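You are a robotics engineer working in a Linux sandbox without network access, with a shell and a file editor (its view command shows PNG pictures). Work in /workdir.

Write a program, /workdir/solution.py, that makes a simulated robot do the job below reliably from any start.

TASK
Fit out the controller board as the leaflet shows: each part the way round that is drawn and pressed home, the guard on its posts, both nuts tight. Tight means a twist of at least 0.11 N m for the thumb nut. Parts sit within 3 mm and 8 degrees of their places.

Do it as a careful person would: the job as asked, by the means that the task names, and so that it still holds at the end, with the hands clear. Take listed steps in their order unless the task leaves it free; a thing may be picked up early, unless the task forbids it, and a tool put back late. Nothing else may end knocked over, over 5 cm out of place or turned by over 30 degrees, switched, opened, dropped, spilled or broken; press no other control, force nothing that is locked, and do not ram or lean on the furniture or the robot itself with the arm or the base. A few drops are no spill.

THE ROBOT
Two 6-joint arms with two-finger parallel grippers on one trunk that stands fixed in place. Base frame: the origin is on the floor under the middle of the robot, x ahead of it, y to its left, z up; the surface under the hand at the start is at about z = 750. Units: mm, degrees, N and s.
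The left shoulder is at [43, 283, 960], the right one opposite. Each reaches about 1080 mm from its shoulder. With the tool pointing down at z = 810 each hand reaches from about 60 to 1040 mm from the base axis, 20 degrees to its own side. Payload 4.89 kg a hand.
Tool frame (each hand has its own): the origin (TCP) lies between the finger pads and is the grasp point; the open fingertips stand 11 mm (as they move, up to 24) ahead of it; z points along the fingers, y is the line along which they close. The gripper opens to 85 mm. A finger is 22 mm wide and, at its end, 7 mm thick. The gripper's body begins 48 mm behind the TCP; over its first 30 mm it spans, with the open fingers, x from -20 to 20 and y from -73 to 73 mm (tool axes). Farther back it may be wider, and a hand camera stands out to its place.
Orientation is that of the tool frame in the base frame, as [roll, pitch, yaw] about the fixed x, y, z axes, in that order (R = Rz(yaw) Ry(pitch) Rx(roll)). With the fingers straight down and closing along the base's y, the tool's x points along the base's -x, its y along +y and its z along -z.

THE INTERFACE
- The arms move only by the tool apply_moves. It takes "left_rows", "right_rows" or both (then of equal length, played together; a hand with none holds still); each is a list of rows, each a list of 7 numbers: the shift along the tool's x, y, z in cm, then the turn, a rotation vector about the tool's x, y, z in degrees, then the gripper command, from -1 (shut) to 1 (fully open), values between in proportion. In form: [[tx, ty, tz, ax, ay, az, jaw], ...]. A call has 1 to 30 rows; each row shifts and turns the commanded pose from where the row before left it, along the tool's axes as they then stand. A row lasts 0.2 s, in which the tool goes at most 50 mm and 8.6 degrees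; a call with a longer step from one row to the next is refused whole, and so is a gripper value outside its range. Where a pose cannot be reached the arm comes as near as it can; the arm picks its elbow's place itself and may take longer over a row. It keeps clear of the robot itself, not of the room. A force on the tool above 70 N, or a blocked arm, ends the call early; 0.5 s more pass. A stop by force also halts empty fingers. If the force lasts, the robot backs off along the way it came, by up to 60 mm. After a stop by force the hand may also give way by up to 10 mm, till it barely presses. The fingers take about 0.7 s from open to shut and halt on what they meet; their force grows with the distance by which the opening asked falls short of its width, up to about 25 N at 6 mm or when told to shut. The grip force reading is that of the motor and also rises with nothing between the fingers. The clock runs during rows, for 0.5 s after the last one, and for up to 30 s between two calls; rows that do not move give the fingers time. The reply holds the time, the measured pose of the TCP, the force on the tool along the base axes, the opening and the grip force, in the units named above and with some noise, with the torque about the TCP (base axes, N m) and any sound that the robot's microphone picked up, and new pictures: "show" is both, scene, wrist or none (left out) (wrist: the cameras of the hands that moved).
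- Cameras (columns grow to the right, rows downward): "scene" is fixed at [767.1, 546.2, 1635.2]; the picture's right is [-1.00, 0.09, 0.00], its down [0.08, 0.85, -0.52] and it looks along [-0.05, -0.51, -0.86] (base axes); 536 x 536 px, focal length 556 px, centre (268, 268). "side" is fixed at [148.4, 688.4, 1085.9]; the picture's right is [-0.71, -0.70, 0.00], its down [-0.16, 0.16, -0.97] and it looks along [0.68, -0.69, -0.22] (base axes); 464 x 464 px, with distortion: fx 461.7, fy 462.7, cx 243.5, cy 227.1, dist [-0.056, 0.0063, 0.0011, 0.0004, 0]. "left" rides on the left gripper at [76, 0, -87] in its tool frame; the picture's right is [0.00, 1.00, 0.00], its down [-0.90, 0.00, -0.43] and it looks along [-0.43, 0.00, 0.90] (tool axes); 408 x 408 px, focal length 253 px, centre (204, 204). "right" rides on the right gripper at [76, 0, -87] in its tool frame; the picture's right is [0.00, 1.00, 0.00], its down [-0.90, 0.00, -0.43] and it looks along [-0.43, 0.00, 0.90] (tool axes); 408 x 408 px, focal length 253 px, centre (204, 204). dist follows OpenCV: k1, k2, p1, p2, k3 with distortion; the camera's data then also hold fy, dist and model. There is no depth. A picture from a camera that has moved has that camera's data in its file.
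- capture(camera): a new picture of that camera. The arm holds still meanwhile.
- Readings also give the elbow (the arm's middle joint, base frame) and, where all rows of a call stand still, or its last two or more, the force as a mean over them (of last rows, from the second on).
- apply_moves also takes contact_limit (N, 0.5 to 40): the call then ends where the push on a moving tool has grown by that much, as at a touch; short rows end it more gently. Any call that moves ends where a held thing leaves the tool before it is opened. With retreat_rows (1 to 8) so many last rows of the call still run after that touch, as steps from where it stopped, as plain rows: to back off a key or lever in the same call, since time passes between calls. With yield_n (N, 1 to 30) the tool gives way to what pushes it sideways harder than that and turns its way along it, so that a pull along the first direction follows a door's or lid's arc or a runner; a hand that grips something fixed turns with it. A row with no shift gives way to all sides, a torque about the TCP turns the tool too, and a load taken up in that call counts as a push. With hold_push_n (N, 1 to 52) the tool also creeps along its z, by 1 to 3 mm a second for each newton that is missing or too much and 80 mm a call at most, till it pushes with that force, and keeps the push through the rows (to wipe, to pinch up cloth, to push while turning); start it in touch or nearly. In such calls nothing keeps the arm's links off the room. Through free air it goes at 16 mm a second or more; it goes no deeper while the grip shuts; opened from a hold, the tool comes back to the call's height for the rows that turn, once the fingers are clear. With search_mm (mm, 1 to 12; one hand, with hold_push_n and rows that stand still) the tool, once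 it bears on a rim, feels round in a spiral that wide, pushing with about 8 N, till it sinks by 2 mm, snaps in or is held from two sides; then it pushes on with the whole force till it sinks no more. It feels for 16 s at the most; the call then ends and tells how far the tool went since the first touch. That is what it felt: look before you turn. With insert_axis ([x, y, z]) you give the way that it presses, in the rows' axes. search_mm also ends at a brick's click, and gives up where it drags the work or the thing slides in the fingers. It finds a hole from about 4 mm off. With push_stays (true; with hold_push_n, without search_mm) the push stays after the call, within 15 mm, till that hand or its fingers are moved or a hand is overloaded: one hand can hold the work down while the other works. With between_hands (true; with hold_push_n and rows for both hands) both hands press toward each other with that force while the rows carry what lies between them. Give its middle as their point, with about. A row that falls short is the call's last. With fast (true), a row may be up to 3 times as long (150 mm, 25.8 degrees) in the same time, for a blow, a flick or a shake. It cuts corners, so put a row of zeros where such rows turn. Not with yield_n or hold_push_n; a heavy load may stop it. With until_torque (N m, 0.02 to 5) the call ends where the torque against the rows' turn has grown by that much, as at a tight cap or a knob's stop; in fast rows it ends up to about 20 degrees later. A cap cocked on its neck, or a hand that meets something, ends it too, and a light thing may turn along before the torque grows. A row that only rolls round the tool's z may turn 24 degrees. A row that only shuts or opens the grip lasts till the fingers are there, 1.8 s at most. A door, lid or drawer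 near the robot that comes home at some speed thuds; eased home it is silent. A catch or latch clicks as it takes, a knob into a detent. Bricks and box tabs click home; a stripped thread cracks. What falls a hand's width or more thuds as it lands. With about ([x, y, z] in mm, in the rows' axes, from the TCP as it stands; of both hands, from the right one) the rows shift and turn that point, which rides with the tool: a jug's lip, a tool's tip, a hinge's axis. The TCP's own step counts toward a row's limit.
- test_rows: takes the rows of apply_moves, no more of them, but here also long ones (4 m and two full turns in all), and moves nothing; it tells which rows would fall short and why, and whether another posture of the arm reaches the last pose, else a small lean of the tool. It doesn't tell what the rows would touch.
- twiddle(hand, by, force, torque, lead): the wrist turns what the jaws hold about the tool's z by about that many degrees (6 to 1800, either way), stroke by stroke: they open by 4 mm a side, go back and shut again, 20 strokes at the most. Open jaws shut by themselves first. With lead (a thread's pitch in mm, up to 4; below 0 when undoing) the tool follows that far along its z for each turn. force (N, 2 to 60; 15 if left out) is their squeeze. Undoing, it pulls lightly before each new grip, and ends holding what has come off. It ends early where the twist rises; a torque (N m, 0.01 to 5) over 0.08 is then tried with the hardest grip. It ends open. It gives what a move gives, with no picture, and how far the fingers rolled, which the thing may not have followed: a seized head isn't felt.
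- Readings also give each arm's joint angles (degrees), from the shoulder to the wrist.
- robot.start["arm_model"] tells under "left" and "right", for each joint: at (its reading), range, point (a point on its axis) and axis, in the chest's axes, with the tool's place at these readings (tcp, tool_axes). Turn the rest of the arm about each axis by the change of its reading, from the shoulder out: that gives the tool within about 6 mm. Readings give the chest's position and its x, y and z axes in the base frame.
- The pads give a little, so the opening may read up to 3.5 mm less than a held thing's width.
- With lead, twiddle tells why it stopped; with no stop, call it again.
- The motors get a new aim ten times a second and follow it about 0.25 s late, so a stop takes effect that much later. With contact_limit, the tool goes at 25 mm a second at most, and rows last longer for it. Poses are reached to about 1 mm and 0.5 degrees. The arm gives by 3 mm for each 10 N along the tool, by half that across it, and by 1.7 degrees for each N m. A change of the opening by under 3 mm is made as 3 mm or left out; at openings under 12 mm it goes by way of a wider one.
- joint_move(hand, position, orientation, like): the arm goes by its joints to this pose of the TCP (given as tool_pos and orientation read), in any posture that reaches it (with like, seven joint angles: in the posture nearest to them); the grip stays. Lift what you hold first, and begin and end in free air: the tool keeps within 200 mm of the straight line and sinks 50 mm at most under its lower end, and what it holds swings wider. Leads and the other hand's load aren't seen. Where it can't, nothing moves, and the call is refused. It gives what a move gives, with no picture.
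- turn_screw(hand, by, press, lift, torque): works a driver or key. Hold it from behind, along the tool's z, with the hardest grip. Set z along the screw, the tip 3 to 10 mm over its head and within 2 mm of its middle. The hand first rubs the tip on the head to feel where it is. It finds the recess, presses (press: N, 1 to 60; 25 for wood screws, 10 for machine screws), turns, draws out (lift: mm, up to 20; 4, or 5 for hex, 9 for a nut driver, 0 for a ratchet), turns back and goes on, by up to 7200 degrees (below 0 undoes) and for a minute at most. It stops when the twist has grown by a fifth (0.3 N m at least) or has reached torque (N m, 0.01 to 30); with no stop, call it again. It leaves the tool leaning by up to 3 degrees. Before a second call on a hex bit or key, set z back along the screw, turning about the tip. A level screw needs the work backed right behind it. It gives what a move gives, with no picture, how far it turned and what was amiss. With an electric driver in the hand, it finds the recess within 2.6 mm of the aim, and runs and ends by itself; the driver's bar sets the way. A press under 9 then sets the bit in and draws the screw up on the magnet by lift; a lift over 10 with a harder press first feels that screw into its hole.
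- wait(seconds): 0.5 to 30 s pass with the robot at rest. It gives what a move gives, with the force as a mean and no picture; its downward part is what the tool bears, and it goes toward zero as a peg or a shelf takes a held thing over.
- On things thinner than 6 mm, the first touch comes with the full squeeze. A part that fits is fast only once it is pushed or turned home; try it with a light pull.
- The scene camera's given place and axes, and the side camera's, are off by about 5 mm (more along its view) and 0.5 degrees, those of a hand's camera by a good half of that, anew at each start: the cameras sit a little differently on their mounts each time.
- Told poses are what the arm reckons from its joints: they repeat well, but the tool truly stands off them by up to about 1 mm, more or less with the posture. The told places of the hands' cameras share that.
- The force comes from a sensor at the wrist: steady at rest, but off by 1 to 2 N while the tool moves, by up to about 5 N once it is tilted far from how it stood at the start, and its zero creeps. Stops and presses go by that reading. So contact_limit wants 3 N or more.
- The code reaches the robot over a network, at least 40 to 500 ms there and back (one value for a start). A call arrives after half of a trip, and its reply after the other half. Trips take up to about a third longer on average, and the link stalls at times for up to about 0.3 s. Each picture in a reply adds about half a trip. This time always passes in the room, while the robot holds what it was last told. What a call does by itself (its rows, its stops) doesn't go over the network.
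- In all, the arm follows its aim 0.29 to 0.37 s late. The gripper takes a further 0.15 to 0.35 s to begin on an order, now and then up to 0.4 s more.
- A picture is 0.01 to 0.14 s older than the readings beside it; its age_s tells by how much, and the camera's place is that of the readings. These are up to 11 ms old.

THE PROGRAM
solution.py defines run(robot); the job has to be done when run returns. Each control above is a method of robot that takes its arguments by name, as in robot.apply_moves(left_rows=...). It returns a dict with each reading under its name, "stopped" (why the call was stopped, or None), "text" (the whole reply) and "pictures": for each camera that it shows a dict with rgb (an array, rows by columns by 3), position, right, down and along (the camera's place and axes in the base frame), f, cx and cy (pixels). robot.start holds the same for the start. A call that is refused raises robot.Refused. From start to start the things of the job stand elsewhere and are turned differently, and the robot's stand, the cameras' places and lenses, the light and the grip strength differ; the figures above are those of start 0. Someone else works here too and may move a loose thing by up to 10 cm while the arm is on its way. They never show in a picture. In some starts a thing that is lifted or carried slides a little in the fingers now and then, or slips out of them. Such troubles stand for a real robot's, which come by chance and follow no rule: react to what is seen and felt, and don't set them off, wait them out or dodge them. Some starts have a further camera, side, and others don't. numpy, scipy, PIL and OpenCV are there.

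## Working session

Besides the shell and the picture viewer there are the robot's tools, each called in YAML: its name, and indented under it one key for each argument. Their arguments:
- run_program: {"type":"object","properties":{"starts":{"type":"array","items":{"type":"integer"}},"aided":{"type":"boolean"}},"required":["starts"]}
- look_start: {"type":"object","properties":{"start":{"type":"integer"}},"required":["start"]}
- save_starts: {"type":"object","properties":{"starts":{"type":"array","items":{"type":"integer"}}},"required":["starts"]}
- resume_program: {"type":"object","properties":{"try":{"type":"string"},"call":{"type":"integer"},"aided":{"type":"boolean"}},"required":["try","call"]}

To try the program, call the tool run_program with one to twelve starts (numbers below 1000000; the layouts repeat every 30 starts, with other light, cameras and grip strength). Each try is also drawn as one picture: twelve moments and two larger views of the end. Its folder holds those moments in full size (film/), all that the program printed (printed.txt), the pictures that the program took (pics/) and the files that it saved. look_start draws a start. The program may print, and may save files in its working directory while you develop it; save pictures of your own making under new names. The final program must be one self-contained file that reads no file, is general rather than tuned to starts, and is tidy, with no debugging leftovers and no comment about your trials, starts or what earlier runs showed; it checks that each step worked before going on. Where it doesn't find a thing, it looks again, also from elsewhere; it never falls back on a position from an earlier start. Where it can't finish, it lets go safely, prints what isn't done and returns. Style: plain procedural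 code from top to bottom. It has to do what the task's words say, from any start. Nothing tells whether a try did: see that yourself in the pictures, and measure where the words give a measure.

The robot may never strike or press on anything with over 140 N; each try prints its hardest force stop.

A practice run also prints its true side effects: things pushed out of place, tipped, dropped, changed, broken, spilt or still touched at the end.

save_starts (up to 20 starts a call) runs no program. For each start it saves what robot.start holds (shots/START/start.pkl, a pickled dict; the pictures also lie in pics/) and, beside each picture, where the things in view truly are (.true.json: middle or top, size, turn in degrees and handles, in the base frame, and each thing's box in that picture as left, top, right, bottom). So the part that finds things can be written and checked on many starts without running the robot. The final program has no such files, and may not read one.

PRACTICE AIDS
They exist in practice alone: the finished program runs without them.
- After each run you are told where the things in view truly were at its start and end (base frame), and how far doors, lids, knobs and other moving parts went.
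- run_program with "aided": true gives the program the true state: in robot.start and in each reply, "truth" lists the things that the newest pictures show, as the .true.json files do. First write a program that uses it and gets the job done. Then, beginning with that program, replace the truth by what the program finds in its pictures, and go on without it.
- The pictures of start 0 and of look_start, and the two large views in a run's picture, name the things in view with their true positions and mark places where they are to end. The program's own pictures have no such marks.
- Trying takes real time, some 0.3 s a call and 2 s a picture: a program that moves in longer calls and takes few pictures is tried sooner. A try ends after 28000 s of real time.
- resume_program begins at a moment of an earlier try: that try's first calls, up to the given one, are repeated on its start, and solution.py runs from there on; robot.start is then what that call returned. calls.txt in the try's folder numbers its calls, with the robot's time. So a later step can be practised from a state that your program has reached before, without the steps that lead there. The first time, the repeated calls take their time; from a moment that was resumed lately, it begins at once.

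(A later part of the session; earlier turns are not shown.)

```bash
cd /workdir; cat dev/p7_job.py
```

```text
def grasp(hand, part, T, way, extra):
    """From a little way behind: closes in on the part at T and shuts the fingers on it."""
    goal = T @ way.grip
    slide(hand, backed(goal, 22), 5)
    met = creep(hand, goal, 5)
    short = (inv(tool(hand)) @ goal)[2, 3]
    if not met and short > 0.55:
        met = creep(hand, backed(tool(hand), -short - 0.2), 5)
    if met: note("closed in", met, round(short, 2), (inv(goal) @ tool(hand))[:3, 3], opening(hand))
    if short < 2:
        move(hand, jaw=way.width - 1, still=2)
        move(hand, jaw=0, still=2)
        note("shut", opening(hand), way.width, S.last[hand + "_gripper_force"], S.last[hand + "_wrist_force"])
    if short >= 2 or not (3 if way.rough else way.width - 2.5) < opening(hand) < way.width + 1.8:
        move(hand, jaw=way.width + extra)
        slide(hand, backed(goal, 30))
        raise Setback(f"the fingers did not get hold of the {part.kind}")
    part.in_hand, part.width = inv(way.grip), opening(hand) if way.rough else way.width
    part.in_hand[[0, 2], 3] += (inv(tool(hand)) @ goal)[[0, 2], 3]
    S.held[hand] = part


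def check_held(hand):
    part = S.held[hand]
    if not -2.5 < opening(hand) - part.width < 2.5:
        raise Setback(f"the {part.kind} has slipped")


def pick(part, way):
    """Takes a part from where it lies, after a last look at it."""
    S.tag = "pick " + part.kind
    hand = way.hand
    rest(OTHER[hand])
    travel(hand, backed(part.T @ way.spun @ way.grip, 30), jaw=way.width + way.extra, show="wrist")
    view = snap(hand)
    follow_kit([view], middle_of(part), S.kit)
    fit = glance(view, part, part.T, lattice(1.5, 0.5) @ np.eye(3), 0.2)
    if fit.score < 0.25 and fit.share < 0.15:
        raise Setback(f"the {part.kind} is not where it was")
    grasp(hand, part, fit.T @ way.spun, way, way.extra)
    slide(hand, shifted(tool(hand), (24 + 8 * (part.kind == "guard")) * EZ), 4)
    check_held(hand)


def stays(fit, T):
    """Whether a fit lies at T, as nearly as the two arms agree."""
    return apart(fit.kind, fit.T, T) < 5 and np.linalg.norm(middle_of(fit) - carry(T, S.shape[fit.kind].middle)) < 2


def present(hand, B):
    """Holds the part out to the other hand, which looks at it from round the pose B (in the part's frame) and measures how it is held."""
    part, other = S.held[hand], OTHER[hand]
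    S.tag = "present " + part.kind
    shape = S.shape[part.kind]
    T = meeting(part.kind, hand, inv(part.in_hand), B, part.width)
    if T is None:
        raise Setback(f"the hands cannot meet at the {part.kind}")
    rest(other)
    travel(hand, T @ inv(part.in_hand))
    check_held(hand)
    G, S.jaw[other], poses = tool(hand), 85, []
    obstacles = around(other)
    for x, y in ((-55, 45), (-55, -45), (10, 0)):
        tries = (T @ B @ pose([x * f, y * f, -back]) for back in range(15, 100, 12) for f in (1, 0.6))
        poses.append(next((U for U in tries if reachable(other, U) and clearance(other, [U], obstacles) > 8), None))
    views = [with_kit(view, lying()) for view in look(other, poses)]
    if len(views) < 2:
        raise Setback(f"the {part.kind} cannot be seen in the hand")
    T = G @ part.in_hand
    fit = polish(views, part.kind, T)
    if fit.share < 0.3 or not stays(fit, T):
        swung = [nudged(T, carry(T, shape.middle), np.r_[0, 0, 0, G[:3, 1] * np.radians(a)]) for a in range(-90, 91, 10)]
        starts = best_starts(views, part.kind, swung, lattice(12, 2, G[:3, [0, 2]].T), 3)
        fit = max([fit] + [polish(views, part.kind, U) for U in starts], key=lambda fit: fit.score * (1 + 0.3 * stays(fit, T)))
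    note("other hand sees", (middle_of(fit) - carry(T, shape.middle)) @ G[:3, :3], np.degrees(rotvec(fit.T[:3, :3] @ T[:3, :3].T)) @ G[:3, :3], "score", round(fit.score, 2), round(fit.share, 2))
    remember(views, fit)
    if fit.share < 0.1:
        raise Setback(f"the {part.kind} does not show in the hand")
    # The pads keep the part square to them: it can only have swung about their axis.
    swing = rotvec(G[:3, :3].T @ fit.T[:3, :3] @ part.in_hand[:3, :3].T)[1]
    if part.kind in ROUND:
        was, now = part.in_hand[:3, 2], fit.T[:3, 2] @ G[:3, :3]
        swing = np.arctan2(np.cross(was, now)[1], was @ now)
    middle = carry(part.in_hand, shape.middle)
    off = carry(inv(G), middle_of(fit)) - middle
    seen = nudged(part.in_hand, middle, np.r_[off * (1, 0, 1), EY * swing])
    part.in_hand = nudged(part.in_hand, middle, np.r_[0, 0, 0, EY * swing / 2]) if stays(fit, T) else seen
    return shifted(G @ seen, off[1] * G[:3, 1])


def present_grip(hand):
    return SimpleNamespace(grip=inv(S.held[hand].in_hand), width=S.held[hand].width, hand=hand, rough=False, cost=0)


def examine(hand):
    """Has the other hand's camera measure how the part sits in this one's fingers."""
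    part = S.held[hand]
    A, middle = inv(part.in_hand), S.shape[part.kind].middle
    for x in (A[:3, 1], -A[:3, 1], -A[:3, 2], A[:3, 2]):
        for z in (A[:3, 0], -A[:3, 0]):
            B = pose(middle - 45 * z, axes(z, x))
            if meeting(part.kind, hand, A, B, part.width) is not None:
                present(hand, B)
                rest(OTHER[hand])
                return
    raise Setback(f"the {part.kind} cannot be shown to the other hand")


def hand_over(giver):
    """Passes the part to the other hand, in a grip that brings it nearer to being seated."""
    part, taker, shown = S.held[giver], OTHER[giver], None
    for _ in range(4):
        pair = takeover(part, [present_grip(giver)], 0.5, 2)
        if pair is None:
            raise Setback(f"the other hand cannot take the {part.kind}")
        take = pair[1]
        if shown is not None and np.linalg.norm(rotvec(shown[:3, :3].T @ take.grip[:3, :3])) < 0.6:
            break
        shown, T = take.grip, present(giver, take.grip)
    S.tag = "take " + part.kind
    note("take", take.width, take.grip[:3, 2], carry(take.grip, 24 * EZ), round(take.cost, 1))
    width = part.width
    travel(taker, backed(T @ take.grip, 28), jaw=take.width + 9)
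    check_held(giver)
    grasp(taker, part, T, take, 9)
    S.held[giver] = None
    move(giver, jaw=width + 8)
    slide(giver, backed(tool(giver), 45), 8)
    check_held(taker)
    rest(giver)


def load(hand):
    return S.last[hand + "_wrist_force"][2] - S.unloaded


def bear(hand, force, floor):
    """Goes down step by step until the hand bears on something with that force, or is at the height of the floor."""
    trace = []
    for _ in range(16):
        if load(hand) > force - 1.5 or tool(hand)[2, 3] < floor:
            break
        move(hand, [shifted(tool(hand), -np.clip((force - load(hand)) / 3, 1.3, 3) * EZ)])
        trace.append("%.1f:%.0f%s" % (tool(hand)[2, 3] - floor - 3, load(hand), "*" * S.snaps))
    note("   bear", *trace)


def ease(hand):
    """Takes the hand's weight off what it presses on."""
    for _ in range(4):
        if load(hand) > 3.5:
            move(hand, [shifted(tool(hand), max(1.2, (load(hand) - 1) / 3) * EZ)])


def press_home(hand, part):
    """Presses on a part's top with the shut fingertips."""
    top, options = carry(part.T, CROWN[part.kind]), []
    for yaw in range(0, 360, 30):
        for lean in (0, 5, 10, 20):
            R = turn(np.cross(top - (60, SIDE[hand] * 420, 0), EZ), lean) @ turn(EZ, yaw) @ DOWN
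            T = pose(top - tip(0) * R[:, 2] + 9 * abs(R[2, 0]) * EZ + 7 * abs(R[2, 1]) * EZ, R)
            if least_gap(blocks(hand_spans(2, 0)), T[None], nearby(room(part), top))[0] > 2:
                cost = lean + strain(hand, T, 15, 10) + np.linalg.norm(rotvec(R.T @ tool(hand)[:3, :3]))
                options.append(SimpleNamespace(T=T, cost=cost))
    if not cheapest(options):
        raise Setback(f"the {part.kind} cannot be pressed")
    T = cheapest(options)[0].T
    travel(hand, shifted(T, (LEAD[part.kind] + 6) * EZ), jaw=0)
    slide(hand, shifted(T, 6 * EZ), 3)
    S.unloaded, S.snaps = S.last[hand + "_wrist_force"][2], 0
    bear(hand, 33, T[2, 3] - 3)
    proud = tool(hand)[2, 3] - T[2, 3]
    note("pressed", round(proud, 2), round(slant(T)), S.last[hand + "_wrist_force"])
    ease(hand)
    slide(hand, shifted(tool(hand), 40 * EZ))
    if proud > 0.5 and not S.snaps:
        raise Setback(f"the {part.kind} does not go home")


def tighten(hand):
    """Runs the held nut down its stud until the twist has risen. Says whether it has."""
    for _ in range(5):
        S.last = S.robot.twiddle(hand=hand, by=1800, force=15, torque=0.16, lead=0.8)
        S.jaw[hand] = opening(hand)
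        note("twiddle", S.last["stopped"], S.last.get("fingers rolled"), carry(inv(S.K), tool(hand)[:3, 3]), S.last[hand + "_wrist_force"])
        if S.last["stopped"]:
            return "torque" in S.last["stopped"]
    return False


def insert(hand, goal):
    """Lowers the held part into its place. Where it lands beside its holes, it is tried a little to each side. Says whether it is in."""
    part = S.held[hand]
    lead, pinned = LEAD[part.kind], part.kind in CROWN
    force = np.clip(0.75 * S.last[hand + "_gripper_force"], 14, 20) if pinned else 6
    sideways = axes(EZ, goal[:3, 0])[:, :2]
    for aside in [(0, 0), (0, 0), (1.1, 0), (-1.1, 0), (0, 1), (0, -1), (2.2, 0), (-2.2, 0)][:8 if pinned else 2]:
        home_in(hand, shifted(goal, sideways @ aside + (lead + 2) * EZ), carry(part.in_hand, -lead * EZ))
        S.unloaded, S.snaps = S.last[hand + "_wrist_force"][2], 0
        note("homed", aside, (tool(hand)[:3, 3] - goal[:3, 3]), np.degrees(rotvec(tool(hand)[:3, :3] @ goal[:3, :3].T)), round(force, 1))
        bear(hand, force, goal[2, 3] - 3)
        if not pinned and tool(hand)[2, 3] - goal[2, 3] > lead - 2.3:
            move(hand, still=4, hold_push_n=8, search_mm=3, insert_axis=list(map(float, -tool(hand)[2, :3])))
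        off = tool(hand)[:3, 3] - goal[:3, 3]
        ease(hand)
        if S.snaps or off[2] < (3 if part.kind == "guard" else lead - 2.3):
            note("IN", part.kind, off)
            return True
        note("MISSED", part.kind, off)
        check_held(hand)
    return False


def let_go(hand, back):
    """Opens the fingers a little and draws the hand back along them."""
    width, S.held[hand] = S.held[hand].width, None
    move(hand, jaw=width + 8)
    slide(hand, backed(tool(hand), back), 8)
    q = joints(hand, tool(hand))
    if q is not None and abs(q[5]) > 166:
        slide(hand, tool(hand) @ pose(R=turn(EZ, 18 * SIDE[hand] * np.sign(q[5]))))


def sits(hand, part):
    """Looks whether a part that was let go is in its place."""
    move(hand, jaw=max(opening(hand), 45), show="wrist")
    view = snap(hand)
    follow_kit([view], middle_of(part), S.board)
    fit = glance(view, part, part.T, lattice(4, 0.5), 0.5)
    return fit.off < 1.7 and fit.share > 0.12


def seat(hand, local, sure):
    """Sets the held part into its place on the kit. Says whether it did; if not, the part is still held."""
    part = S.held[hand]
    S.tag = "seat " + part.kind
    kind, lead = part.kind, LEAD[part.kind]
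    travel(hand, shifted(S.K @ local, (lead + 7) * EZ) @ inv(part.in_hand), show="wrist")
    check_held(hand)
    view = snap(hand)
    if not follow_kit([view], carry(S.K, local[:3, 3]), S.board):
        note("BOARD UNSEEN")
    fit = glance(view, part, tool(hand) @ part.in_hand, lattice(5, 0.5, EY[None]), 0.7)
    if fit.share > 0.12 and fit.off < (3 if sure else 1.2):
        part.in_hand = inv(tool(hand)) @ fit.T
    elif not sure:
        return False
    goal = S.K @ local @ inv(part.in_hand)
    if not insert(hand, shifted(goal, test_error(kind))):
        slide(hand, shifted(goal, (lead + 8) * EZ), 4)
        return False
    fast = tighten(hand) if kind == "nut" else S.snaps or kind == "guard"
    part.T = S.K @ local
    let_go(hand, 45)
    if kind in CROWN and not (fast and sits(hand, part)):
        press_home(hand, part)
        fast = sits(hand, part)
    elif kind not in CROWN:
        fast = fast and sits(hand, part)
    if not fast:
        raise Setback(f"the {kind} does not sit right")
    note("SEATED", kind, truth_near(middle_of(part)), "wanted", middle_of(part))
    part.fitted = True
    return True


def nearly_seated(part):
    """Whether a loose part already stands in its holes or on its posts."""
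    place = S.K @ pose(next_place(part.kind))
    off = middle_of(part) - carry(place, S.shape[part.kind].middle)
    return np.hypot(off[0], off[1]) < 1.6 and -2 < off[2] < {"guard": 2, "nut": 6}.get(part.kind, 4.5) and apart(part.kind, part.T, place) < 8


def finish(part):
    """Presses home or tightens a part that already stands in its place."""
    ways = seats(part, grips(part.kind))
    if not ways:
        raise Setback(f"the {part.kind} cannot be reached")
    way, height = ways[0], part.T[2, 3]
    rest(OTHER[way.hand])
    part.T = S.K @ way.local
    if part.kind in CROWN:
        press_home(way.hand, part)
    elif part.kind == "nut":
        T = shifted(part.T, max(0, height - part.T[2, 3]) * EZ)
        travel(way.hand, backed(T @ way.grip, 30), jaw=way.width + 8)
        grasp(way.hand, part, T, way, 8)
        tight = tighten(way.hand)
        let_go(way.hand, 45)
        if not (tight and sits(way.hand, part)):
            raise Setback("the nut does not get tight")
    note("FINISHED", part.kind, truth_near(middle_of(part)), "wanted", middle_of(part))
    part.fitted = True


def put_down(hand, choice):
    """Lays the held part down on a free spot, turned one way or another by the choice."""
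    part = S.held[hand]
    S.tag = "put down " + part.kind
    shape, obstacles, options = S.shape[part.kind], around(hand), []
    flat = levelled(part.kind, pose(R=DOWN) @ part.in_hand)[:3, :3]
    yaws = 90 - np.degrees(np.arctan2(flat[1, 0], flat[0, 0])) + np.array([0, 180]) if part.kind == "guard" else range(0, 360, 30)
    for rank, spot in enumerate(free_spots(part)[:40]):
        for yaw in yaws:
            R = S.K[:3, :3] @ turn(EZ, yaw) @ flat
            T = pose([*(spot - R @ shape.middle)[:2], spot[2] - (shape.hull @ R[2]).min()], R)
            G = T @ inv(part.in_hand)
            cost = rank * (4 if part.kind == "guard" else 0.1) + strain(hand, G) + abs((yaw - 120 * choice + 180) % 360 - 180) / 60
            options.append(SimpleNamespace(T=T, G=G, cost=cost))
    for option in cheapest(options):
        wide = blocks(hand_spans(opening(hand) + 8, opening(hand)), shifted(option.G, 3 * EZ))
        if gaps(wide, obstacles).min() > 1.5 and clearance(hand, [shifted(option.G, 25 * EZ)], obstacles) > 6:
            travel(hand, shifted(option.G, 25 * EZ))
            creep(hand, shifted(option.G, -3 * EZ), 4)
            note("put down", middle_of(changed(part, T=option.T)), tool(hand)[:3, 3] - option.G[:3, 3])
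            part.T = option.T
            return let_go(hand, 45)
    raise Setback(f"there is no room to lay the {part.kind} down")


def bring(hand):
    """Gets the held part into its place, by way of the other hand if this one's grip does not do for that."""
    part, sure = S.held[hand], False
    for _ in range(6):
        ways = [way for way in seats(part, [present_grip(hand)], 2) if way.hand == hand]
        if not ways:
            hand_over(hand)
            hand, sure = OTHER[hand], False
        elif seat(hand, ways[0].local, sure):
            return
        elif sure:
            break
        else:
            examine(hand)
            sure = True
    raise Setback(f"the {part.kind} does not go in")


def recover(choice):
    """After a setback: lays down what is still held and gets both hands clear."""
    for hand in sorted(HANDS, key=lambda hand: S.held[hand] is not None):
        part = S.held[hand]
        if part and opening(hand) < 1.5:
            forget(part)
            S.held[hand] = None
        S.jaw[hand] = 0 if S.held[hand] else opening(hand)
        if clearance(hand, [tool(hand)], around(hand)) < 3:
            slide(hand, shifted(tool(hand), 30 * EZ) if S.held[hand] else backed(tool(hand), 35), 5)
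        if S.held[hand]:
            put_down(hand, choice)
        rest(hand)


def make_room(part):
    """Moves a part that cannot be fitted from where it lies to a free spot, or else a neighbour that is in the fingers' way."""
    way, place = any_pick(part, room(part)), middle_of(part)
    for other in sorted(lying(part), key=lambda other: gaps(boxes_of(other), boxes_of(part), 60).min())[:3]:
        if way is None and not other.fitted and any_pick(part, room(part, other)):
            inspect(other)
            way = any_pick(other, room(other))
            part = other if way else part
    if way is None:
        raise Setback(f"there is no room for the fingers at the {part.kind}")
    note("STAGING", part.kind, way.hand, way.rough, way.width, way.extra, round(way.cost, 1))
    pick(part, way)
    put_down(way.hand, part.tries)


def on_board(part):
    return (np.abs(carry(inv(S.K), middle_of(part))[:2]) < (68, 113)).all()


def fit_next(kind):
    """Fits one part of this kind, trying anew after setbacks. What has fallen onto the board is dealt with first. Says whether it did."""
    searches = 0
    for attempt in range(12):
        try:
            if attempt:
                recover(attempt)
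            while S.lost or searches < 3 and not any(part.kind == kind and not part.fitted for part in S.parts):
                searches += not S.lost
                survey(searches > 0)
            loose = [part for part in S.parts if not part.fitted and (part.kind == kind or on_board(part) and part.tries < 2)]
            if not loose:
                return False
            part = min(loose, key=lambda part: (not on_board(part), part.tries, -part.score))
            part.tries += 1
            inspect(part)
            if part.kind == kind and nearly_seated(part):
                finish(part)
                return True
            way = part.kind == kind and whole_way(part, 2 if part.T[2, 2] < -0.7 or part.tries > 2 else 1)
            if way:
                note("plan", kind, way.hand, way.width, way.extra, way.grip[:3, 2], carry(way.grip, 24 * EZ), round(way.cost, 1))
                pick(part, way)
                bring(way.hand)
                return True
            if on_board(part) or all(other.tries for other in loose):
                make_room(part)
        except (Setback, S.robot.Refused) as trouble:
            note("SETBACK", kind, trouble)
    return False
```

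```bash
cd /workdir; cat dev/p3_vision.py
```

```text
MATERIALS = list(SWATCHES)
M = {name: i for i, name in enumerate(MATERIALS)}
CELLS, CELL_LOW, CELL_STEP = (72, 72, 20), np.array([-2.6, -2.6, 2.63]), np.array([0.0722, 0.0722, 0.15])


def hues(rgb):
    """Colours as two log ratios (red over green, yellow over blue) and log brightness."""
    return np.log(np.asarray(rgb, np.float32) + 14) @ np.float32([[1, 0.577, 1 / 3], [-1, 0.577, 1 / 3], [0, -1.155, 1 / 3]])


def colour_cells(rgb):
    h = hues(rgb)
    h[..., :2] = np.arcsinh(h[..., :2] / 0.35)
    return np.ravel_multi_index(((h - CELL_LOW) / CELL_STEP).astype(int).reshape(-1, 3).T, CELLS, mode="clip").astype(np.int32)


def colour_table():
    """For each colour cell and material: how likely that material looks like this. Light changes saturation more than hue."""
    cells = ((np.indices(CELLS).reshape(3, -1).T + 0.5) * CELL_STEP + CELL_LOW).astype(np.float32)
    cells[:, :2] = 0.35 * np.sinh(cells[:, :2])
    table = np.zeros((len(cells), len(MATERIALS)), np.float32)
    for m, name in enumerate(MATERIALS):
        swatches = hues([list(bytes.fromhex(s)) for s in SWATCHES[name].split()])
        for s in swatches:
            strength = np.hypot(s[0], s[1])
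            spread = np.array([0.032 + 0.14 * strength, 0.032 + 0.016 * strength, 0.22]) * (3, 4, 1.5) ** np.full(3, name == "other")
            off = (cells - s) @ (spin(EZ * np.arctan2(s[1], s[0])) / spread).astype(np.float32)
            table[:, m] += (1 + np.einsum("ij,ij->i", off, off) / 4) ** -3.5 / spread.prod() / len(swatches)
    return table + 0.004 * table.mean(1, keepdims=True) + 1e-3


def solid(items, spacing=1.5):
    """A model made of boxes (x0, x1, y0, y1, z0, z1, material) and upright cylinders (the same, then "round")."""
    spans = np.array([item[:6] for item in items], float).reshape(-1, 3, 2)
    shape = SimpleNamespace(lo=spans.min(2), hi=spans.max(2), material=np.array([M[item[6]] for item in items]),
                            round=np.array([len(item) > 7 for item in items]), spans=spans.reshape(-1, 6))
    shape.middle = (shape.lo.min(0) + shape.hi.max(0)) / 2
    shape.corners = np.stack([np.where(c, shape.hi, shape.lo) for c in np.ndindex(2, 2, 2)], 1)
    points, tangents, owners = [], [], []
    for k, (lo, hi) in enumerate(zip(shape.lo, shape.hi)):
        if shape.round[k]:
            r = (hi[0] - lo[0]) / 2
            a = np.linspace(0, 2 * np.pi, max(8, int(2 * np.pi * r / spacing)), endpoint=False)
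            ring = np.column_stack([np.cos(a), np.sin(a), 0 * a])
            for z in (lo[2], hi[2]):
                points.append(ring * r + [*(lo[:2] + hi[:2]) / 2, z])
                tangents.append(np.cross(EZ, ring))
        else:
            for a in range(3):
                count = min(int((hi[a] - lo[a]) / spacing), 40)
                for u in (lo, hi):
                    for v in (lo, hi):
                        p = np.empty((count, 3))
                        p[:, a] = lo[a] + (np.arange(count) + 1) / (count + 1) * (hi[a] - lo[a])
                        p[:, a - 1], p[:, a - 2] = u[a - 1], v[a - 2]
                        points.append(p)
                        tangents.append(np.tile(np.eye(3)[a], (count, 1)))
        owners += [k] * (sum(map(len, points)) - len(owners))
    points, tangents, owners = np.vstack(points), np.vstack(tangents), np.array(owners)
    shape.hull = np.vstack([points[shape.round[owners]], *shape.corners[~shape.round]])
    shape.radius = np.linalg.norm(shape.hull - shape.middle, axis=1).max()
    crisp = ~np.isin(shape.material[owners], [M["pins"], M["table"], M["pad"]])
    shape.points, shape.tangents, shape.owners = points[crisp], tangents[crisp], owners[crisp]
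    return shape


def pierce(shape, which, o, d):
    """Depth, box and face of the first hit on the chosen boxes, for rays from o along d in the model's frame."""
    step = (1 / np.where(np.abs(d) < 1e-9, 1e-9, d)).T.astype(np.float32)[:, None, :]
    a = (shape.lo[which] - o).T.astype(np.float32)[:, :, None] * step
    b = (shape.hi[which] - o).T.astype(np.float32)[:, :, None] * step
    enter, leave = np.minimum(a, b), np.maximum(a, b)
    for i in np.nonzero(shape.round[which])[0]:
        lo, hi = shape.lo[which[i]], shape.hi[which[i]]
        c, r = ((lo + hi) / 2 - o)[:2], (hi[0] - lo[0]) / 2
        flat = (d[:, :2] ** 2).sum(1) + 1e-12
        mid = d[:, :2] @ c / flat
        half = mid**2 - (c @ c - r * r) / flat
        half = np.where(half > 0, np.sqrt(np.abs(half)), -1)
        enter[:2, i], leave[:2, i] = mid - half, mid + half
    t = enter.max(0)
    t[(t > leave.min(0)) | (t < 0)] = np.inf
    first, each = t.argmin(0), np.arange(len(d))
    return t[first, each], which[first], enter[:, first, each].argmax(0)


def cast(shape, T, origin, rays):
    """Depth, material and face of the first hit of each ray on a model that stands at T (inf, -1, -1: none)."""
    depth, which, face = pierce(shape, np.arange(len(shape.lo)), (origin - T[:3, 3]) @ T[:3, :3], rays @ T[:3, :3])
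    hit = np.isfinite(depth)
    return depth, np.where(hit, shape.material[which], -1), np.where(hit, face, -1)


def fingers(width):
    t, w = tip(width), width / 2
    items = []
    for s in (1, -1):
        items += [(-11.7, 11.7, s * (w - 0.6), s * (w + 7.5), t - 38, t + 0.6, "pad"), (-9, 9, s * (w + 6), s * (w + 14), t - 42, t - 5, "pad"),
                  (-20, 20, s * (w - 2), s * (w + 33), t - 75, t - 37, "pad")]
    return solid(items + [(-20, 20, -76, 76, -100, -48, "pad")], 50)


def make_view(picture, camera):
    rgb = np.asarray(picture["rgb"])
    view = SimpleNamespace(rgb=rgb, f=picture["f"], size=rgb.shape[0], camera=camera)
    image = cv2.GaussianBlur(rgb.astype(np.float32), (0, 0), 0.6)
    level = cv2.GaussianBlur(image.max(2), (0, 0), 3)[:, :, None] + 25
    view.gx, view.gy = cv2.Scharr(image, -1, 1, 0) / 32 / level, cv2.Scharr(image, -1, 0, 1) / 32 / level
    view.colour = colour_cells(image)
    rough = cv2.GaussianBlur(np.sqrt((view.gx**2 + view.gy**2).sum(2)), (0, 0), 1.2)
    view.rough = np.clip((rough - 2 * np.median(rough) - 0.012) / 0.03, 0, 1).ravel()
    view.depth, view.material = np.full(view.size**2, 1e4, np.float32), np.full(view.size**2, M["other"], np.int8)
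    return view


def project(view, points):
    p = (points - view.camera[:3, 3]) @ view.camera[:3, :3]
    return p[..., :2] / np.maximum(p[..., 2:], 1) * view.f + (view.size - 1) / 2


def depth_of(view, points):
    return (points - view.camera[:3, 3]) @ view.camera[:3, 2]


def rays_of(view, pixels):
    flat = (pixels - (view.size - 1) / 2) / view.f
    return np.column_stack([flat, np.ones(len(flat))]) @ view.camera[:3, :3].T


def cell_of(view, pixels):
    """Indices into a flattened picture; what lies outside falls on its border."""
    p = np.clip(np.rint(pixels), 0, view.size - 1).astype(np.int32)
    return p[..., 1] * view.size + p[..., 0]


def paint(view, scene):
    """A copy of the view that also expects these things (model and pose) in its picture."""
    view = SimpleNamespace(**vars(view))
    depth, material = view.depth.reshape(view.size, -1).copy(), view.material.reshape(view.size, -1).copy()
    for shape, T in scene:
        corners, o = carry(T, shape.corners), carry(inv(T), view.camera[:3, 3])
        uv, ahead = project(view, corners), depth_of(view, corners)
        for k in np.nonzero(ahead.max(1) > 1)[0]:
            (u0, v0), (u1, v1) = np.clip([uv[k].min(0), uv[k].max(0) + 2], 0, view.size).astype(int)
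            if u0 < u1 and v0 < v1:
                grid = np.mgrid[v0:v1, u0:u1].reshape(2, -1)[::-1].T
                t = pierce(shape, np.array([k]), o, rays_of(view, grid) @ T[:3, :3])[0].reshape(v1 - v0, u1 - u0)
                material[v0:v1, u0:u1][t < depth[v0:v1, u0:u1]] = shape.material[k]
                np.minimum(t, depth[v0:v1, u0:u1], out=depth[v0:v1, u0:u1])
    depth[[0, -1]] = depth[:, [0, -1]] = 0
    view.depth, view.material = depth.ravel(), material.ravel()
    row, likely = view.colour * len(MATERIALS), S.likely.ravel()
    usual = np.max([likely[row + np.roll(view.material, d)] for d in (0, 2, -2, 2 * view.size, -2 * view.size)], 0)
    smooth = sum(cv2.erode((material == M[name]).astype(np.uint8), np.ones((9, 9))) for name in ("mat", "table")).ravel()
    view.usual = np.log(usual * (1 - 0.85 * smooth * view.rough) + 0.07 * S.likeliest[view.colour])
    return view


def evidence(view, cells, material, depth):
    """How much better these pixels fit the given materials than what was expected there (0 where that would be hidden)."""
    gain = S.log_likely[view.colour[cells], material] - view.usual[cells]
    return gain * (view.depth[cells] > depth - 1.5)


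def surface(view, shape, T, pitch):
    """Points of the model that the camera sees, one for each pitch x pitch mm, with their materials."""
    eye, middle = view.camera[:3, 3], carry(T, shape.middle)
    frame = axes(middle - eye, view.camera[:3, 0] + 0.4 * view.camera[:3, 1])
    flat = (carry(T, shape.hull) - eye) @ frame
    flat = flat[:, :2] / np.maximum(flat[:, 2:], 5) * np.linalg.norm(middle - eye) / pitch
    lo, hi = np.floor(flat.min(0)), np.ceil(flat.max(0))
    grid = np.mgrid[lo[0]:hi[0] + 1, lo[1]:hi[1] + 1].reshape(2, -1).T * pitch
    rays = middle - eye + grid @ frame[:, :2].T
    depth, material, _ = cast(shape, T, eye, rays)
    hit = material >= 0
    return eye + rays[hit] * depth[hit, None], material[hit]


def match(views, shape, T, shifts=np.zeros((1, 3)), pitch=1.0):
    """The colour evidence (mm2, mean over the views) for the model at T, for each of the shifts."""
    total, middle = np.zeros(len(shifts)), carry(T, shape.middle)
    for view in views:
        points, material = surface(view, shape, T, pitch)
        moved = project(view, middle + shifts) - project(view, middle)
        depth = depth_of(view, points) + (shifts @ view.camera[:3, 2])[:, None]
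        total += evidence(view, cell_of(view, project(view, points) + moved[:, None]), material, depth).sum(1)
    return total * pitch**2 / len(views)


def outline(view, shape, T):
    """The model's edges that show in a picture: points and tangents in its frame, and the materials on their two sides."""
    eye = view.camera[:3, 3]
    o = carry(inv(T), eye)
    points, tangents, owners = [shape.points], [shape.tangents], [shape.owners]
    for k in np.nonzero(shape.round)[0]:
        lo, hi = shape.lo[k], shape.hi[k]
        c, r = (lo + hi) / 2 * (1, 1, 0), (hi[0] - lo[0]) / 2
        away = o * (1, 1, 0) - c
        if np.linalg.norm(away) > 1.2 * r:
            z = np.arange(lo[2] + 1, hi[2] - 0.5, 1.5)[:, None] * EZ
            for s in (1, -1):
                points.append(c + r * spin(EZ * s * np.arccos(r / np.linalg.norm(away))) @ unit(away) + z)
                tangents.append(np.tile(EZ, (len(z), 1)))
                owners.append(np.full(len(z), k))
    points, tangents, owners = np.vstack(points), np.vstack(tangents), np.concatenate(owners)
    world = carry(T, points)
    uv, depth = project(view, world), depth_of(view, world)
    along = project(view, carry(T, points + tangents)) - uv
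    length = np.linalg.norm(along, axis=1)
    keep = np.nonzero((depth > 25) & (uv.min(1) > 3) & (uv.max(1) < view.size - 4) & (length * depth > 0.3 * view.f)
                      & (view.depth[cell_of(view, uv)] > depth - 1.5))[0]
    normal = along[keep] @ [[0, 1], [-1, 0]] / length[keep, None]
    three = np.vstack([uv[keep] - normal, uv[keep] + normal, uv[keep]])
    hit, material, face = (a.reshape(3, -1).T for a in cast(shape, T, eye, rays_of(view, three)))
    sides = np.where(material < 0, view.material[cell_of(view, three)].reshape(3, -1).T, material)[:, :2]
    good = (hit[:, 2] > depth[keep] - 0.3) & ((material[:, 0] != material[:, 1]) | (face[:, 0] != face[:, 1])) & (sides != M["pad"]).all(1)
    keep = keep[good]
    return SimpleNamespace(points=points[keep], tangents=tangents[keep], owners=owners[keep], sides=sides[good], own=material[good, :2] >= 0)


def profiles(view, shape, T, reach):
    """For each edge point that shows: how its offset (px) changes as the model shifts and turns, the picture's contrast
    along a line across the edge, and how well each spot on that line would do as this edge."""
    C, edges = view.camera, outline(view, shape, T)
    world = carry(T, edges.points)
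    if not len(world):
        return world, world, np.zeros((0, 2 * reach + 5)), np.zeros((0, 2 * reach + 1))
    uv = project(view, world)
    along = project(view, carry(T, edges.points + edges.tangents)) - uv
    normal = along @ [[0, 1], [-1, 0]] / np.linalg.norm(along, axis=1, keepdims=True)
    grid = (uv[:, None] + np.arange(-reach - 2, reach + 3)[None, :, None] * normal[:, None]).astype(np.float32)
    gx, gy = cv2.remap(view.gx, grid, None, cv2.INTER_LINEAR), cv2.remap(view.gy, grid, None, cv2.INTER_LINEAR)
    nx, ny = normal.T.astype(np.float32)[:, :, None, None]
    across = np.sqrt(((gx * nx + gy * ny) ** 2).sum(2))
    sharp = np.maximum(across - 0.7 * np.sqrt(((gy * nx - gx * ny) ** 2).sum(2)) - 0.008, 0)[:, 2:-2]
    peak = (across[:, 2:-2] >= across[:, 1:-3]) & (across[:, 2:-2] > across[:, 3:-1])
    colour = view.colour[cell_of(view, grid)]
    fits = [np.maximum(S.plausible[c, edges.sides[:, i, None]], 0.5 * ~edges.own[:, i, None]) for i, c in enumerate((colour[:, :-4], colour[:, 4:]))]
    local = carry(inv(C), world)
    slope = np.column_stack([normal, -(normal * local[:, :2]).sum(1) / local[:, 2]]) * view.f / local[:, 2:]
    return world, slope @ C[:3, :3].T, across, peak * sharp / (sharp + 0.04) * fits[0] * fits[1]


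def seek(view, shape, T, reach):
    """For each edge point: its place, how its offset changes with the place, the offset to the picture's edge, a weight."""
    whole = int(np.ceil(reach))
    points, slope, across, worth = profiles(view, shape, T, whole)
    best = (worth * np.exp(-0.5 * (np.arange(-whole, whole + 1) / reach * 1.5) ** 2)).argmax(1)
    each = np.arange(len(points))
    a, b, c = (across[each, best + k] for k in (1, 2, 3))
    offset = best - whole + np.clip(0.5 * (a - c) / np.minimum(a - 2 * b + c, -1e-6), -0.5, 0.5)
    return points, slope, offset, worth[each, best] / (1 + (offset / reach * 2.5) ** 2) ** 2


def vote(views, shape, T, shifts, reach=14):
    """T moved by that one of the shifts which lays the most of the model's edges on edges in the pictures."""
    total = -0.01 * np.linalg.norm(shifts, axis=1)
    for view in views:
        points, slope, _, worth = profiles(view, shape, T, reach)
        worth = np.pad(worth, ((0, 0), (2, 2)))
        worth = np.maximum(worth, 0.55 * (np.roll(worth, 1, 1) + np.roll(worth, -1, 1)))
        total += np.take_along_axis(worth, np.clip(np.rint(slope @ shifts.T).astype(int) + reach + 2, 0, 2 * reach + 4), 1).sum(0)
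    return shifted(T, shifts[total.argmax()])


def nudged(T, centre, step):
    """T moved by step[:3] and turned about centre by step[3:] (base axes)."""
    R = spin(step[3:])
    return pose(centre + step[:3] - R @ centre, R) @ T


def stiffness(R, shifts, turns):
    """What holds a fit to its start, from how far (mm, degrees) it may stray along and about these axes."""
    both = np.kron(np.eye(2), R)
    return both @ np.diag(np.r_[shifts, np.radians(turns)] ** -2.0) @ both.T


def refine(views, shape, T, reaches=(6, 5, 4, 3, 2.5, 2, 1.5), stiff=np.diag([0.02] * 3 + [3.0] * 3)):
    """Fits the model's edges to the pictures; stiff holds it to where it began. Gives the pose and the share of edges met."""
    start, share = T, 0.0
    for reach in reaches:
        centre = carry(T, shape.middle)
        away = np.r_[centre - carry(start, shape.middle), rotvec(T[:3, :3] @ start[:3, :3].T)]
        A, b, weights = stiff.copy(), -stiff @ away, []
        for view in views:
            points, slope, offset, weight = seek(view, shape, T, reach)
            J = np.hstack([slope, np.cross(points - centre, slope)])
            A, b = A + J.T @ (J * weight[:, None]), b + J.T @ (weight * offset)
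            weights.append(weight)
        T = nudged(T, centre, np.linalg.solve(A + np.diag([0.3] * 3 + [40] * 3), b))
        share = np.concatenate(weights).sum() / (sum(map(len, weights)) + 10)
    return T, share


def lattice(reach, step, directions=np.eye(3)[:2]):
    ticks = np.arange(-reach, reach + step / 2, step)
    return np.stack(np.meshgrid(*[ticks] * len(directions)), -1).reshape(-1, len(directions)) @ directions


def calibrate(hand, views, K):
    """Fits the seat of a hand's camera and the kit's place together, from several pictures of the board."""
    A, b = np.diag([0.002, 0.002, 0.05, 0.03, 0.03, 0.03]), np.zeros(6)
    for view in views:
        C = view.camera[:3, :3]
        across = axes(K[:3, 3] - view.camera[:3, 3], C[:, 0])[:, :2].T
        shifts = lattice(36, 3, across)
        J = np.hstack([across, -across @ C])
        A, b = A + J.T @ J, b + J.T @ across @ shifts[match([view], S.board, K, shifts, 3.5).argmax()]
    step = np.linalg.solve(A, b)
    K, S.mount[hand] = shifted(K, step[:3]), S.mount[hand] @ pose(step[3:])
    stiff = np.diag([0.001, 0.001, 0.001, 3e7, 3e7, 10, 0.1, 0.1, 0.1, 3e4, 3e4, 3e4])
    for reach in (10, 9, 8, 7, 6, 5, 4, 4, 3, 3, 2, 2, 1.5):
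        off = inv(S.told_mount) @ S.mount[hand]
        A, b = stiff.copy(), -stiff @ np.r_[0, 0, 0, rotvec(K[:3, :3])[:2], 0, off[:3, 3], rotvec(off[:3, :3])]
        shares = []
        for view in views:
            C = view.camera = view.tool @ S.mount[hand]
            points, slope, offset, weight = seek(view, S.kit, K, reach)
            J = np.hstack([slope, np.cross(points - K[:3, 3], slope), -slope @ C[:3, :3], -np.cross(points - C[:3, 3], slope) @ C[:3, :3]])
            A, b = A + J.T @ (J * weight[:, None]), b + J.T @ (weight * offset)
            shares.append(weight.sum() / (len(weight) + 10))
        step = np.linalg.solve(A, b) * (1.5 if reach > 2 else 1)
        K, S.mount[hand] = nudged(K, K[:3, 3], step[:6]), S.mount[hand] @ pose(step[6:9], spin(step[9:]))
    return K, np.array(shares)


def find_kit(view):
    """The kit's rough pose from an overview: where the green board lies on its mat. None if it does not show."""
    x, y = np.mgrid[300:1200:4, -600:700:4]
    cells = cell_of(view, project(view, np.stack([x, y, 0 * x + MAT_HEIGHT + 6], -1)))
    best = (60, None)
    for yaw in range(-45, 46, 3):
        local = np.moveaxis(np.mgrid[-360:361:4, -360:361:4], 0, -1) @ turn(EZ, yaw)[:2, :2]
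        board = (np.abs(local) < (65, 110)).all(2)
        mat = (np.abs(local + (20, 0)) < (100, 323)).all(2) & ~board
        score = sum(cv2.filter2D(np.maximum(evidence(view, cells, M[name], 2), -1).astype(np.float32), -1, mask * np.float32(worth),
                                 borderType=cv2.BORDER_CONSTANT) for name, mask, worth in (("pcb", board, 0.1), ("mat", mat, 0.04)))
        i = score.argmax()
        if score.flat[i] > best[0]:
            best = (score.flat[i], pose([x.flat[i], y.flat[i], MAT_HEIGHT], turn(EZ, yaw)))
    return best[1]


def shows(view, points):
    """Whether these places are in the picture and clear of the fingers."""
    cells = cell_of(view, project(view, points))
    return (view.depth[cells] > 0) & (view.material[cells] != M["pad"])


def resting_turns(kind):
    """The ways that a part can lie on a flat surface."""
    if kind in ROUND:
        return [axes(EZ, EX), axes(-EZ, EX)] + [turn(EZ, yaw) @ turn(EY, tilt) for tilt in (30, 90) for yaw in range(0, 360, 30)]
    if kind == "guard":
        return [turn(EZ, yaw) for yaw in range(0, 180, 6)]
    ups = [up for up in UPS[kind] if kind not in SYMMETRIC or up[0] + up[1] >= 0]
    return [turn(EZ, yaw) @ axes(up, (0.6, 0.7, 0.5)).T for up in ups for yaw in range(0, 360, 20)]


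def levelled(kind, T):
    """The pose turned about the part's middle so that it rests on its nearest face."""
    up = min((T[:3, :3] @ unit(up) for up in UPS[kind]), key=lambda up: angle(up, EZ))
    return nudged(T, carry(T, S.shape[kind].middle), np.r_[0, 0, 0, unit(np.cross(up, EZ) + 1e-12) * np.radians(angle(up, EZ))])


def ground(places):
    """The height of the kit under these places."""
    top = np.mean(places, 0) + 5000 * EZ
    rays = places - top
    return top[2] + np.minimum(cast(S.kit, S.K, top, rays)[0], 1.01) * rays[:, 2]


def climb(views, shape, T):
    """Turns and shifts the model by ever smaller steps for as long as its colours fit better."""
    best = -np.inf
    for swing, step in ((14, 2.0), (7, 1.0)):
        shifts = lattice(step, step, np.eye(3))
        for _ in range(4):
            tries = [nudged(T, carry(T, shape.middle), np.r_[0, 0, 0, axis * np.radians(swing)]) for axis in (0 * EX, EX, -EX, EY, -EY, EZ, -EZ)]
            scores = np.array([match(views, shape, U, shifts, shape.radius / 10) for U in tries])
            i, j = np.unravel_index(scores.argmax(), scores.shape)
            if scores[i, j] <= best:
                break
            best, T = scores[i, j], shifted(tries[i], shifts[j])
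        best = -np.inf
    return T


def rate(views, kind, T, share):
    """A fit: colours and edges together, about 1 for a part that is really there."""
    colour = match(views, S.shape[kind], T)[0] / USUAL_EVIDENCE[kind]
    return SimpleNamespace(kind=kind, T=T, share=share, colour=colour, score=np.sqrt(max(colour + 0.1, 0.001) * share / 0.4))


def polish(views, kind, T):
    """Fits a part freely from near T."""
    shape = S.shape[kind]
    T = refine(views, shape, T, (6, 5, 4))[0]
    return rate(views, kind, *refine(views, shape, vote(views, shape, T, lattice(3, 0.75, np.eye(3))), (3, 2.5, 2, 1.5)))


def best_starts(views, kind, poses, shifts, count):
    """Those of the poses, each at its best shift, whose colours fit best and that differ from each other."""
    shape, tries, chosen = S.shape[kind], [], []
    for T in poses:
        scores = match(views[:3], shape, T, shifts, shape.radius / 8)
        tries.append((scores.max(), shifted(T, shifts[scores.argmax()])))
    for _, T in sorted(tries, key=lambda entry: -entry[0]):
        if len(chosen) < count and all(apart(kind, T, U) > 35 for U in chosen):
            chosen.append(T)
    return [climb(views[:3], shape, T) for T in chosen]


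def search(views, kind, place, reach=9, guesses=()):
    """The best fit of a part that lies about at this place. In doubt it is taken to rest on a face, and to be upright."""
    shape = S.shape[kind]
    floor = ground(place + lattice(8, 8))
    low = max(floor.min(), S.K[2, 3]) + 8 * (kind == "guard")
    shifts = np.vstack([lattice(reach, 3) + z * EZ for z in np.arange(-3, max(6, min(floor.max() - low, 12)), 4)])
    poses = [pose([*(place - R @ shape.middle)[:2], low - (shape.hull @ R[2]).min()], R) for R in resting_turns(kind)]
    fits = [polish(views, kind, T) for T in [*guesses, *best_starts(views, kind, poses, shifts, 5)]]
    T = max(fits, key=lambda fit: fit.score).T
    if kind not in SYMMETRIC:
        fits.append(polish(views, kind, nudged(T, carry(T, shape.middle), np.r_[0, 0, 0, T[:3, 0 if kind in ROUND else 2] * np.pi])))
    best = max(fits, key=lambda fit: fit.score * (1 + 0.04 * fit.T[2, 2] * (kind in ROUND)))
    flat = rate(views, kind, *refine(views, shape, levelled(kind, best.T), (3, 2.5, 2, 1.5), stiffness(np.eye(3), (7, 7, 7), (0.03, 0.03, 30))))
    return flat if flat.score > 0.95 * best.score else best


def apart(kind, T, U):
    """The angle between two poses of a part, leaving out turns that make no difference to it."""
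    if kind in ROUND:
        return angle(T[:3, 2], U[:3, 2])
    return min(np.degrees(np.linalg.norm(rotvec(T[:3, :3].T @ U[:3, :3] @ turn(EZ, a)))) for a in (0, 180)[:1 + (kind in SYMMETRIC)])


def nearest_views(views, place):
    seen = [view for view in views if shows(view, place + lattice(8, 8)).mean() > 0.7]
    return sorted(seen, key=lambda view: np.linalg.norm(view.camera[:3, 3] - place))[:4]


def likely_places(views, kind, count):
    """Places where the colours of this kind of part gather and nothing known explains them."""
    x, y = np.mgrid[AREA[0]:AREA[1]:2, AREA[2]:AREA[3]:2]
    plane = carry(S.K, np.stack([x, y, 8.0 + 8 * (kind == "guard") + 13 * ((np.abs(x) < 65) & (np.abs(y) < 110))], -1))
    mixed = S.log_likely[:, S.shape[kind].material[0]]
    total, count_seen = np.zeros(x.shape, np.float32), np.full(x.shape, 0.3, np.float32)
    for view in views:
        cells, seen = cell_of(view, project(view, plane)), shows(view, plane)
        total += seen * np.maximum(mixed[view.colour[cells]] - view.usual[cells], 0)
        count_seen += seen
    heat = cv2.GaussianBlur(total / count_seen, (0, 0), S.shape[kind].radius / (3.5 if kind == "guard" else 5))
    places = []
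    while len(places) < count and heat.max() > 0.03:
        i = heat.argmax()
        places.append(plane.reshape(-1, 3)[i])
        heat[np.hypot(x - x.flat[i], y - y.flat[i]) < S.shape[kind].radius * 1.1] = -9
    return places


def detect(views, wanted):
    """Finds the wanted parts (a list of kinds) in these views, the surest first."""
    wanted, found = list(wanted), []
    for bar, extra, kinds in ((0.5, 0, ["guard"]), (0.7, 0, PARTS), (0.55, 1, PARTS), (0.35, 3, PARTS)):
        fits = []
        for kind in [kind for kind in kinds if kind in wanted]:
            for place in likely_places(views, kind, wanted.count(kind) + extra):
                near = nearest_views(views, place)
                if near:
                    fits.append(search(near, kind, place, 15 if kind == "guard" else 9))
        fresh = []
        for fit in sorted(fits, key=lambda fit: -fit.score):
            if fit.score > bar and fit.kind in wanted and not any(overlap(fit, other) for other in found + fresh):
                wanted.remove(fit.kind)
                fresh.append(fit)
        found += fresh
        if not wanted:
            break
        views = [paint(view, [(S.shape[fit.kind], fit.T) for fit in fresh]) for view in views]
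    return found


def boxes_of(part):
    return blocks(S.shape[part.kind].spans, part.T)


def middle_of(part):
    return carry(part.T, S.shape[part.kind].middle)


def overlap(a, b):
    return gaps(boxes_of(a), boxes_of(b)).min() < (-6 if a.kind in ROUND or b.kind in ROUND else -2.5)


def prepare():
    S.likely = colour_table()
    S.likeliest = S.likely.max(1)
    S.log_likely = np.log(S.likely + 0.04 * S.likeliest[:, None])
    S.plausible = 0.15 + 0.85 * S.likely / (S.likely + 0.015 * S.likeliest[:, None])
    S.shape = {kind: solid(items) for kind, items in PARTS.items()}
    S.board, S.bench, S.kit = solid(BOARD, 2), solid(BENCH, 4), solid(BENCH + BOARD, 3)
    S.leaflet = solid([(0, 200, -280, 170, -10, 330, "pad")], 200)
```

```bash
cd /workdir; ls runs | tail -30; for d in runs/013*/; do ls $d | head -20; break; done
```

```text
007_start24
007_start28
007_start3
007_start5
008_start0
008_start1
008_start10
008_start22
008_start26
008_start4
008_start6
008_start7
009_start0
010_start0
010_start5
011_start0
012_start0
012_start2
013_start10
013_start11
013_start12
013_start13
013_start14
013_start15
013_start16
013_start3
013_start5
013_start7
013_start8
013_start9
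at137.pkl
at14.pkl
at176.pkl
at201.pkl
at248.pkl
at284.pkl
at319.pkl
at346.pkl
at396.pkl
at449.pkl
at489.pkl
at526.pkl
at583.pkl
at609.pkl
at636.pkl
at77.pkl
calls.txt
end.pkl
film
film.png
```

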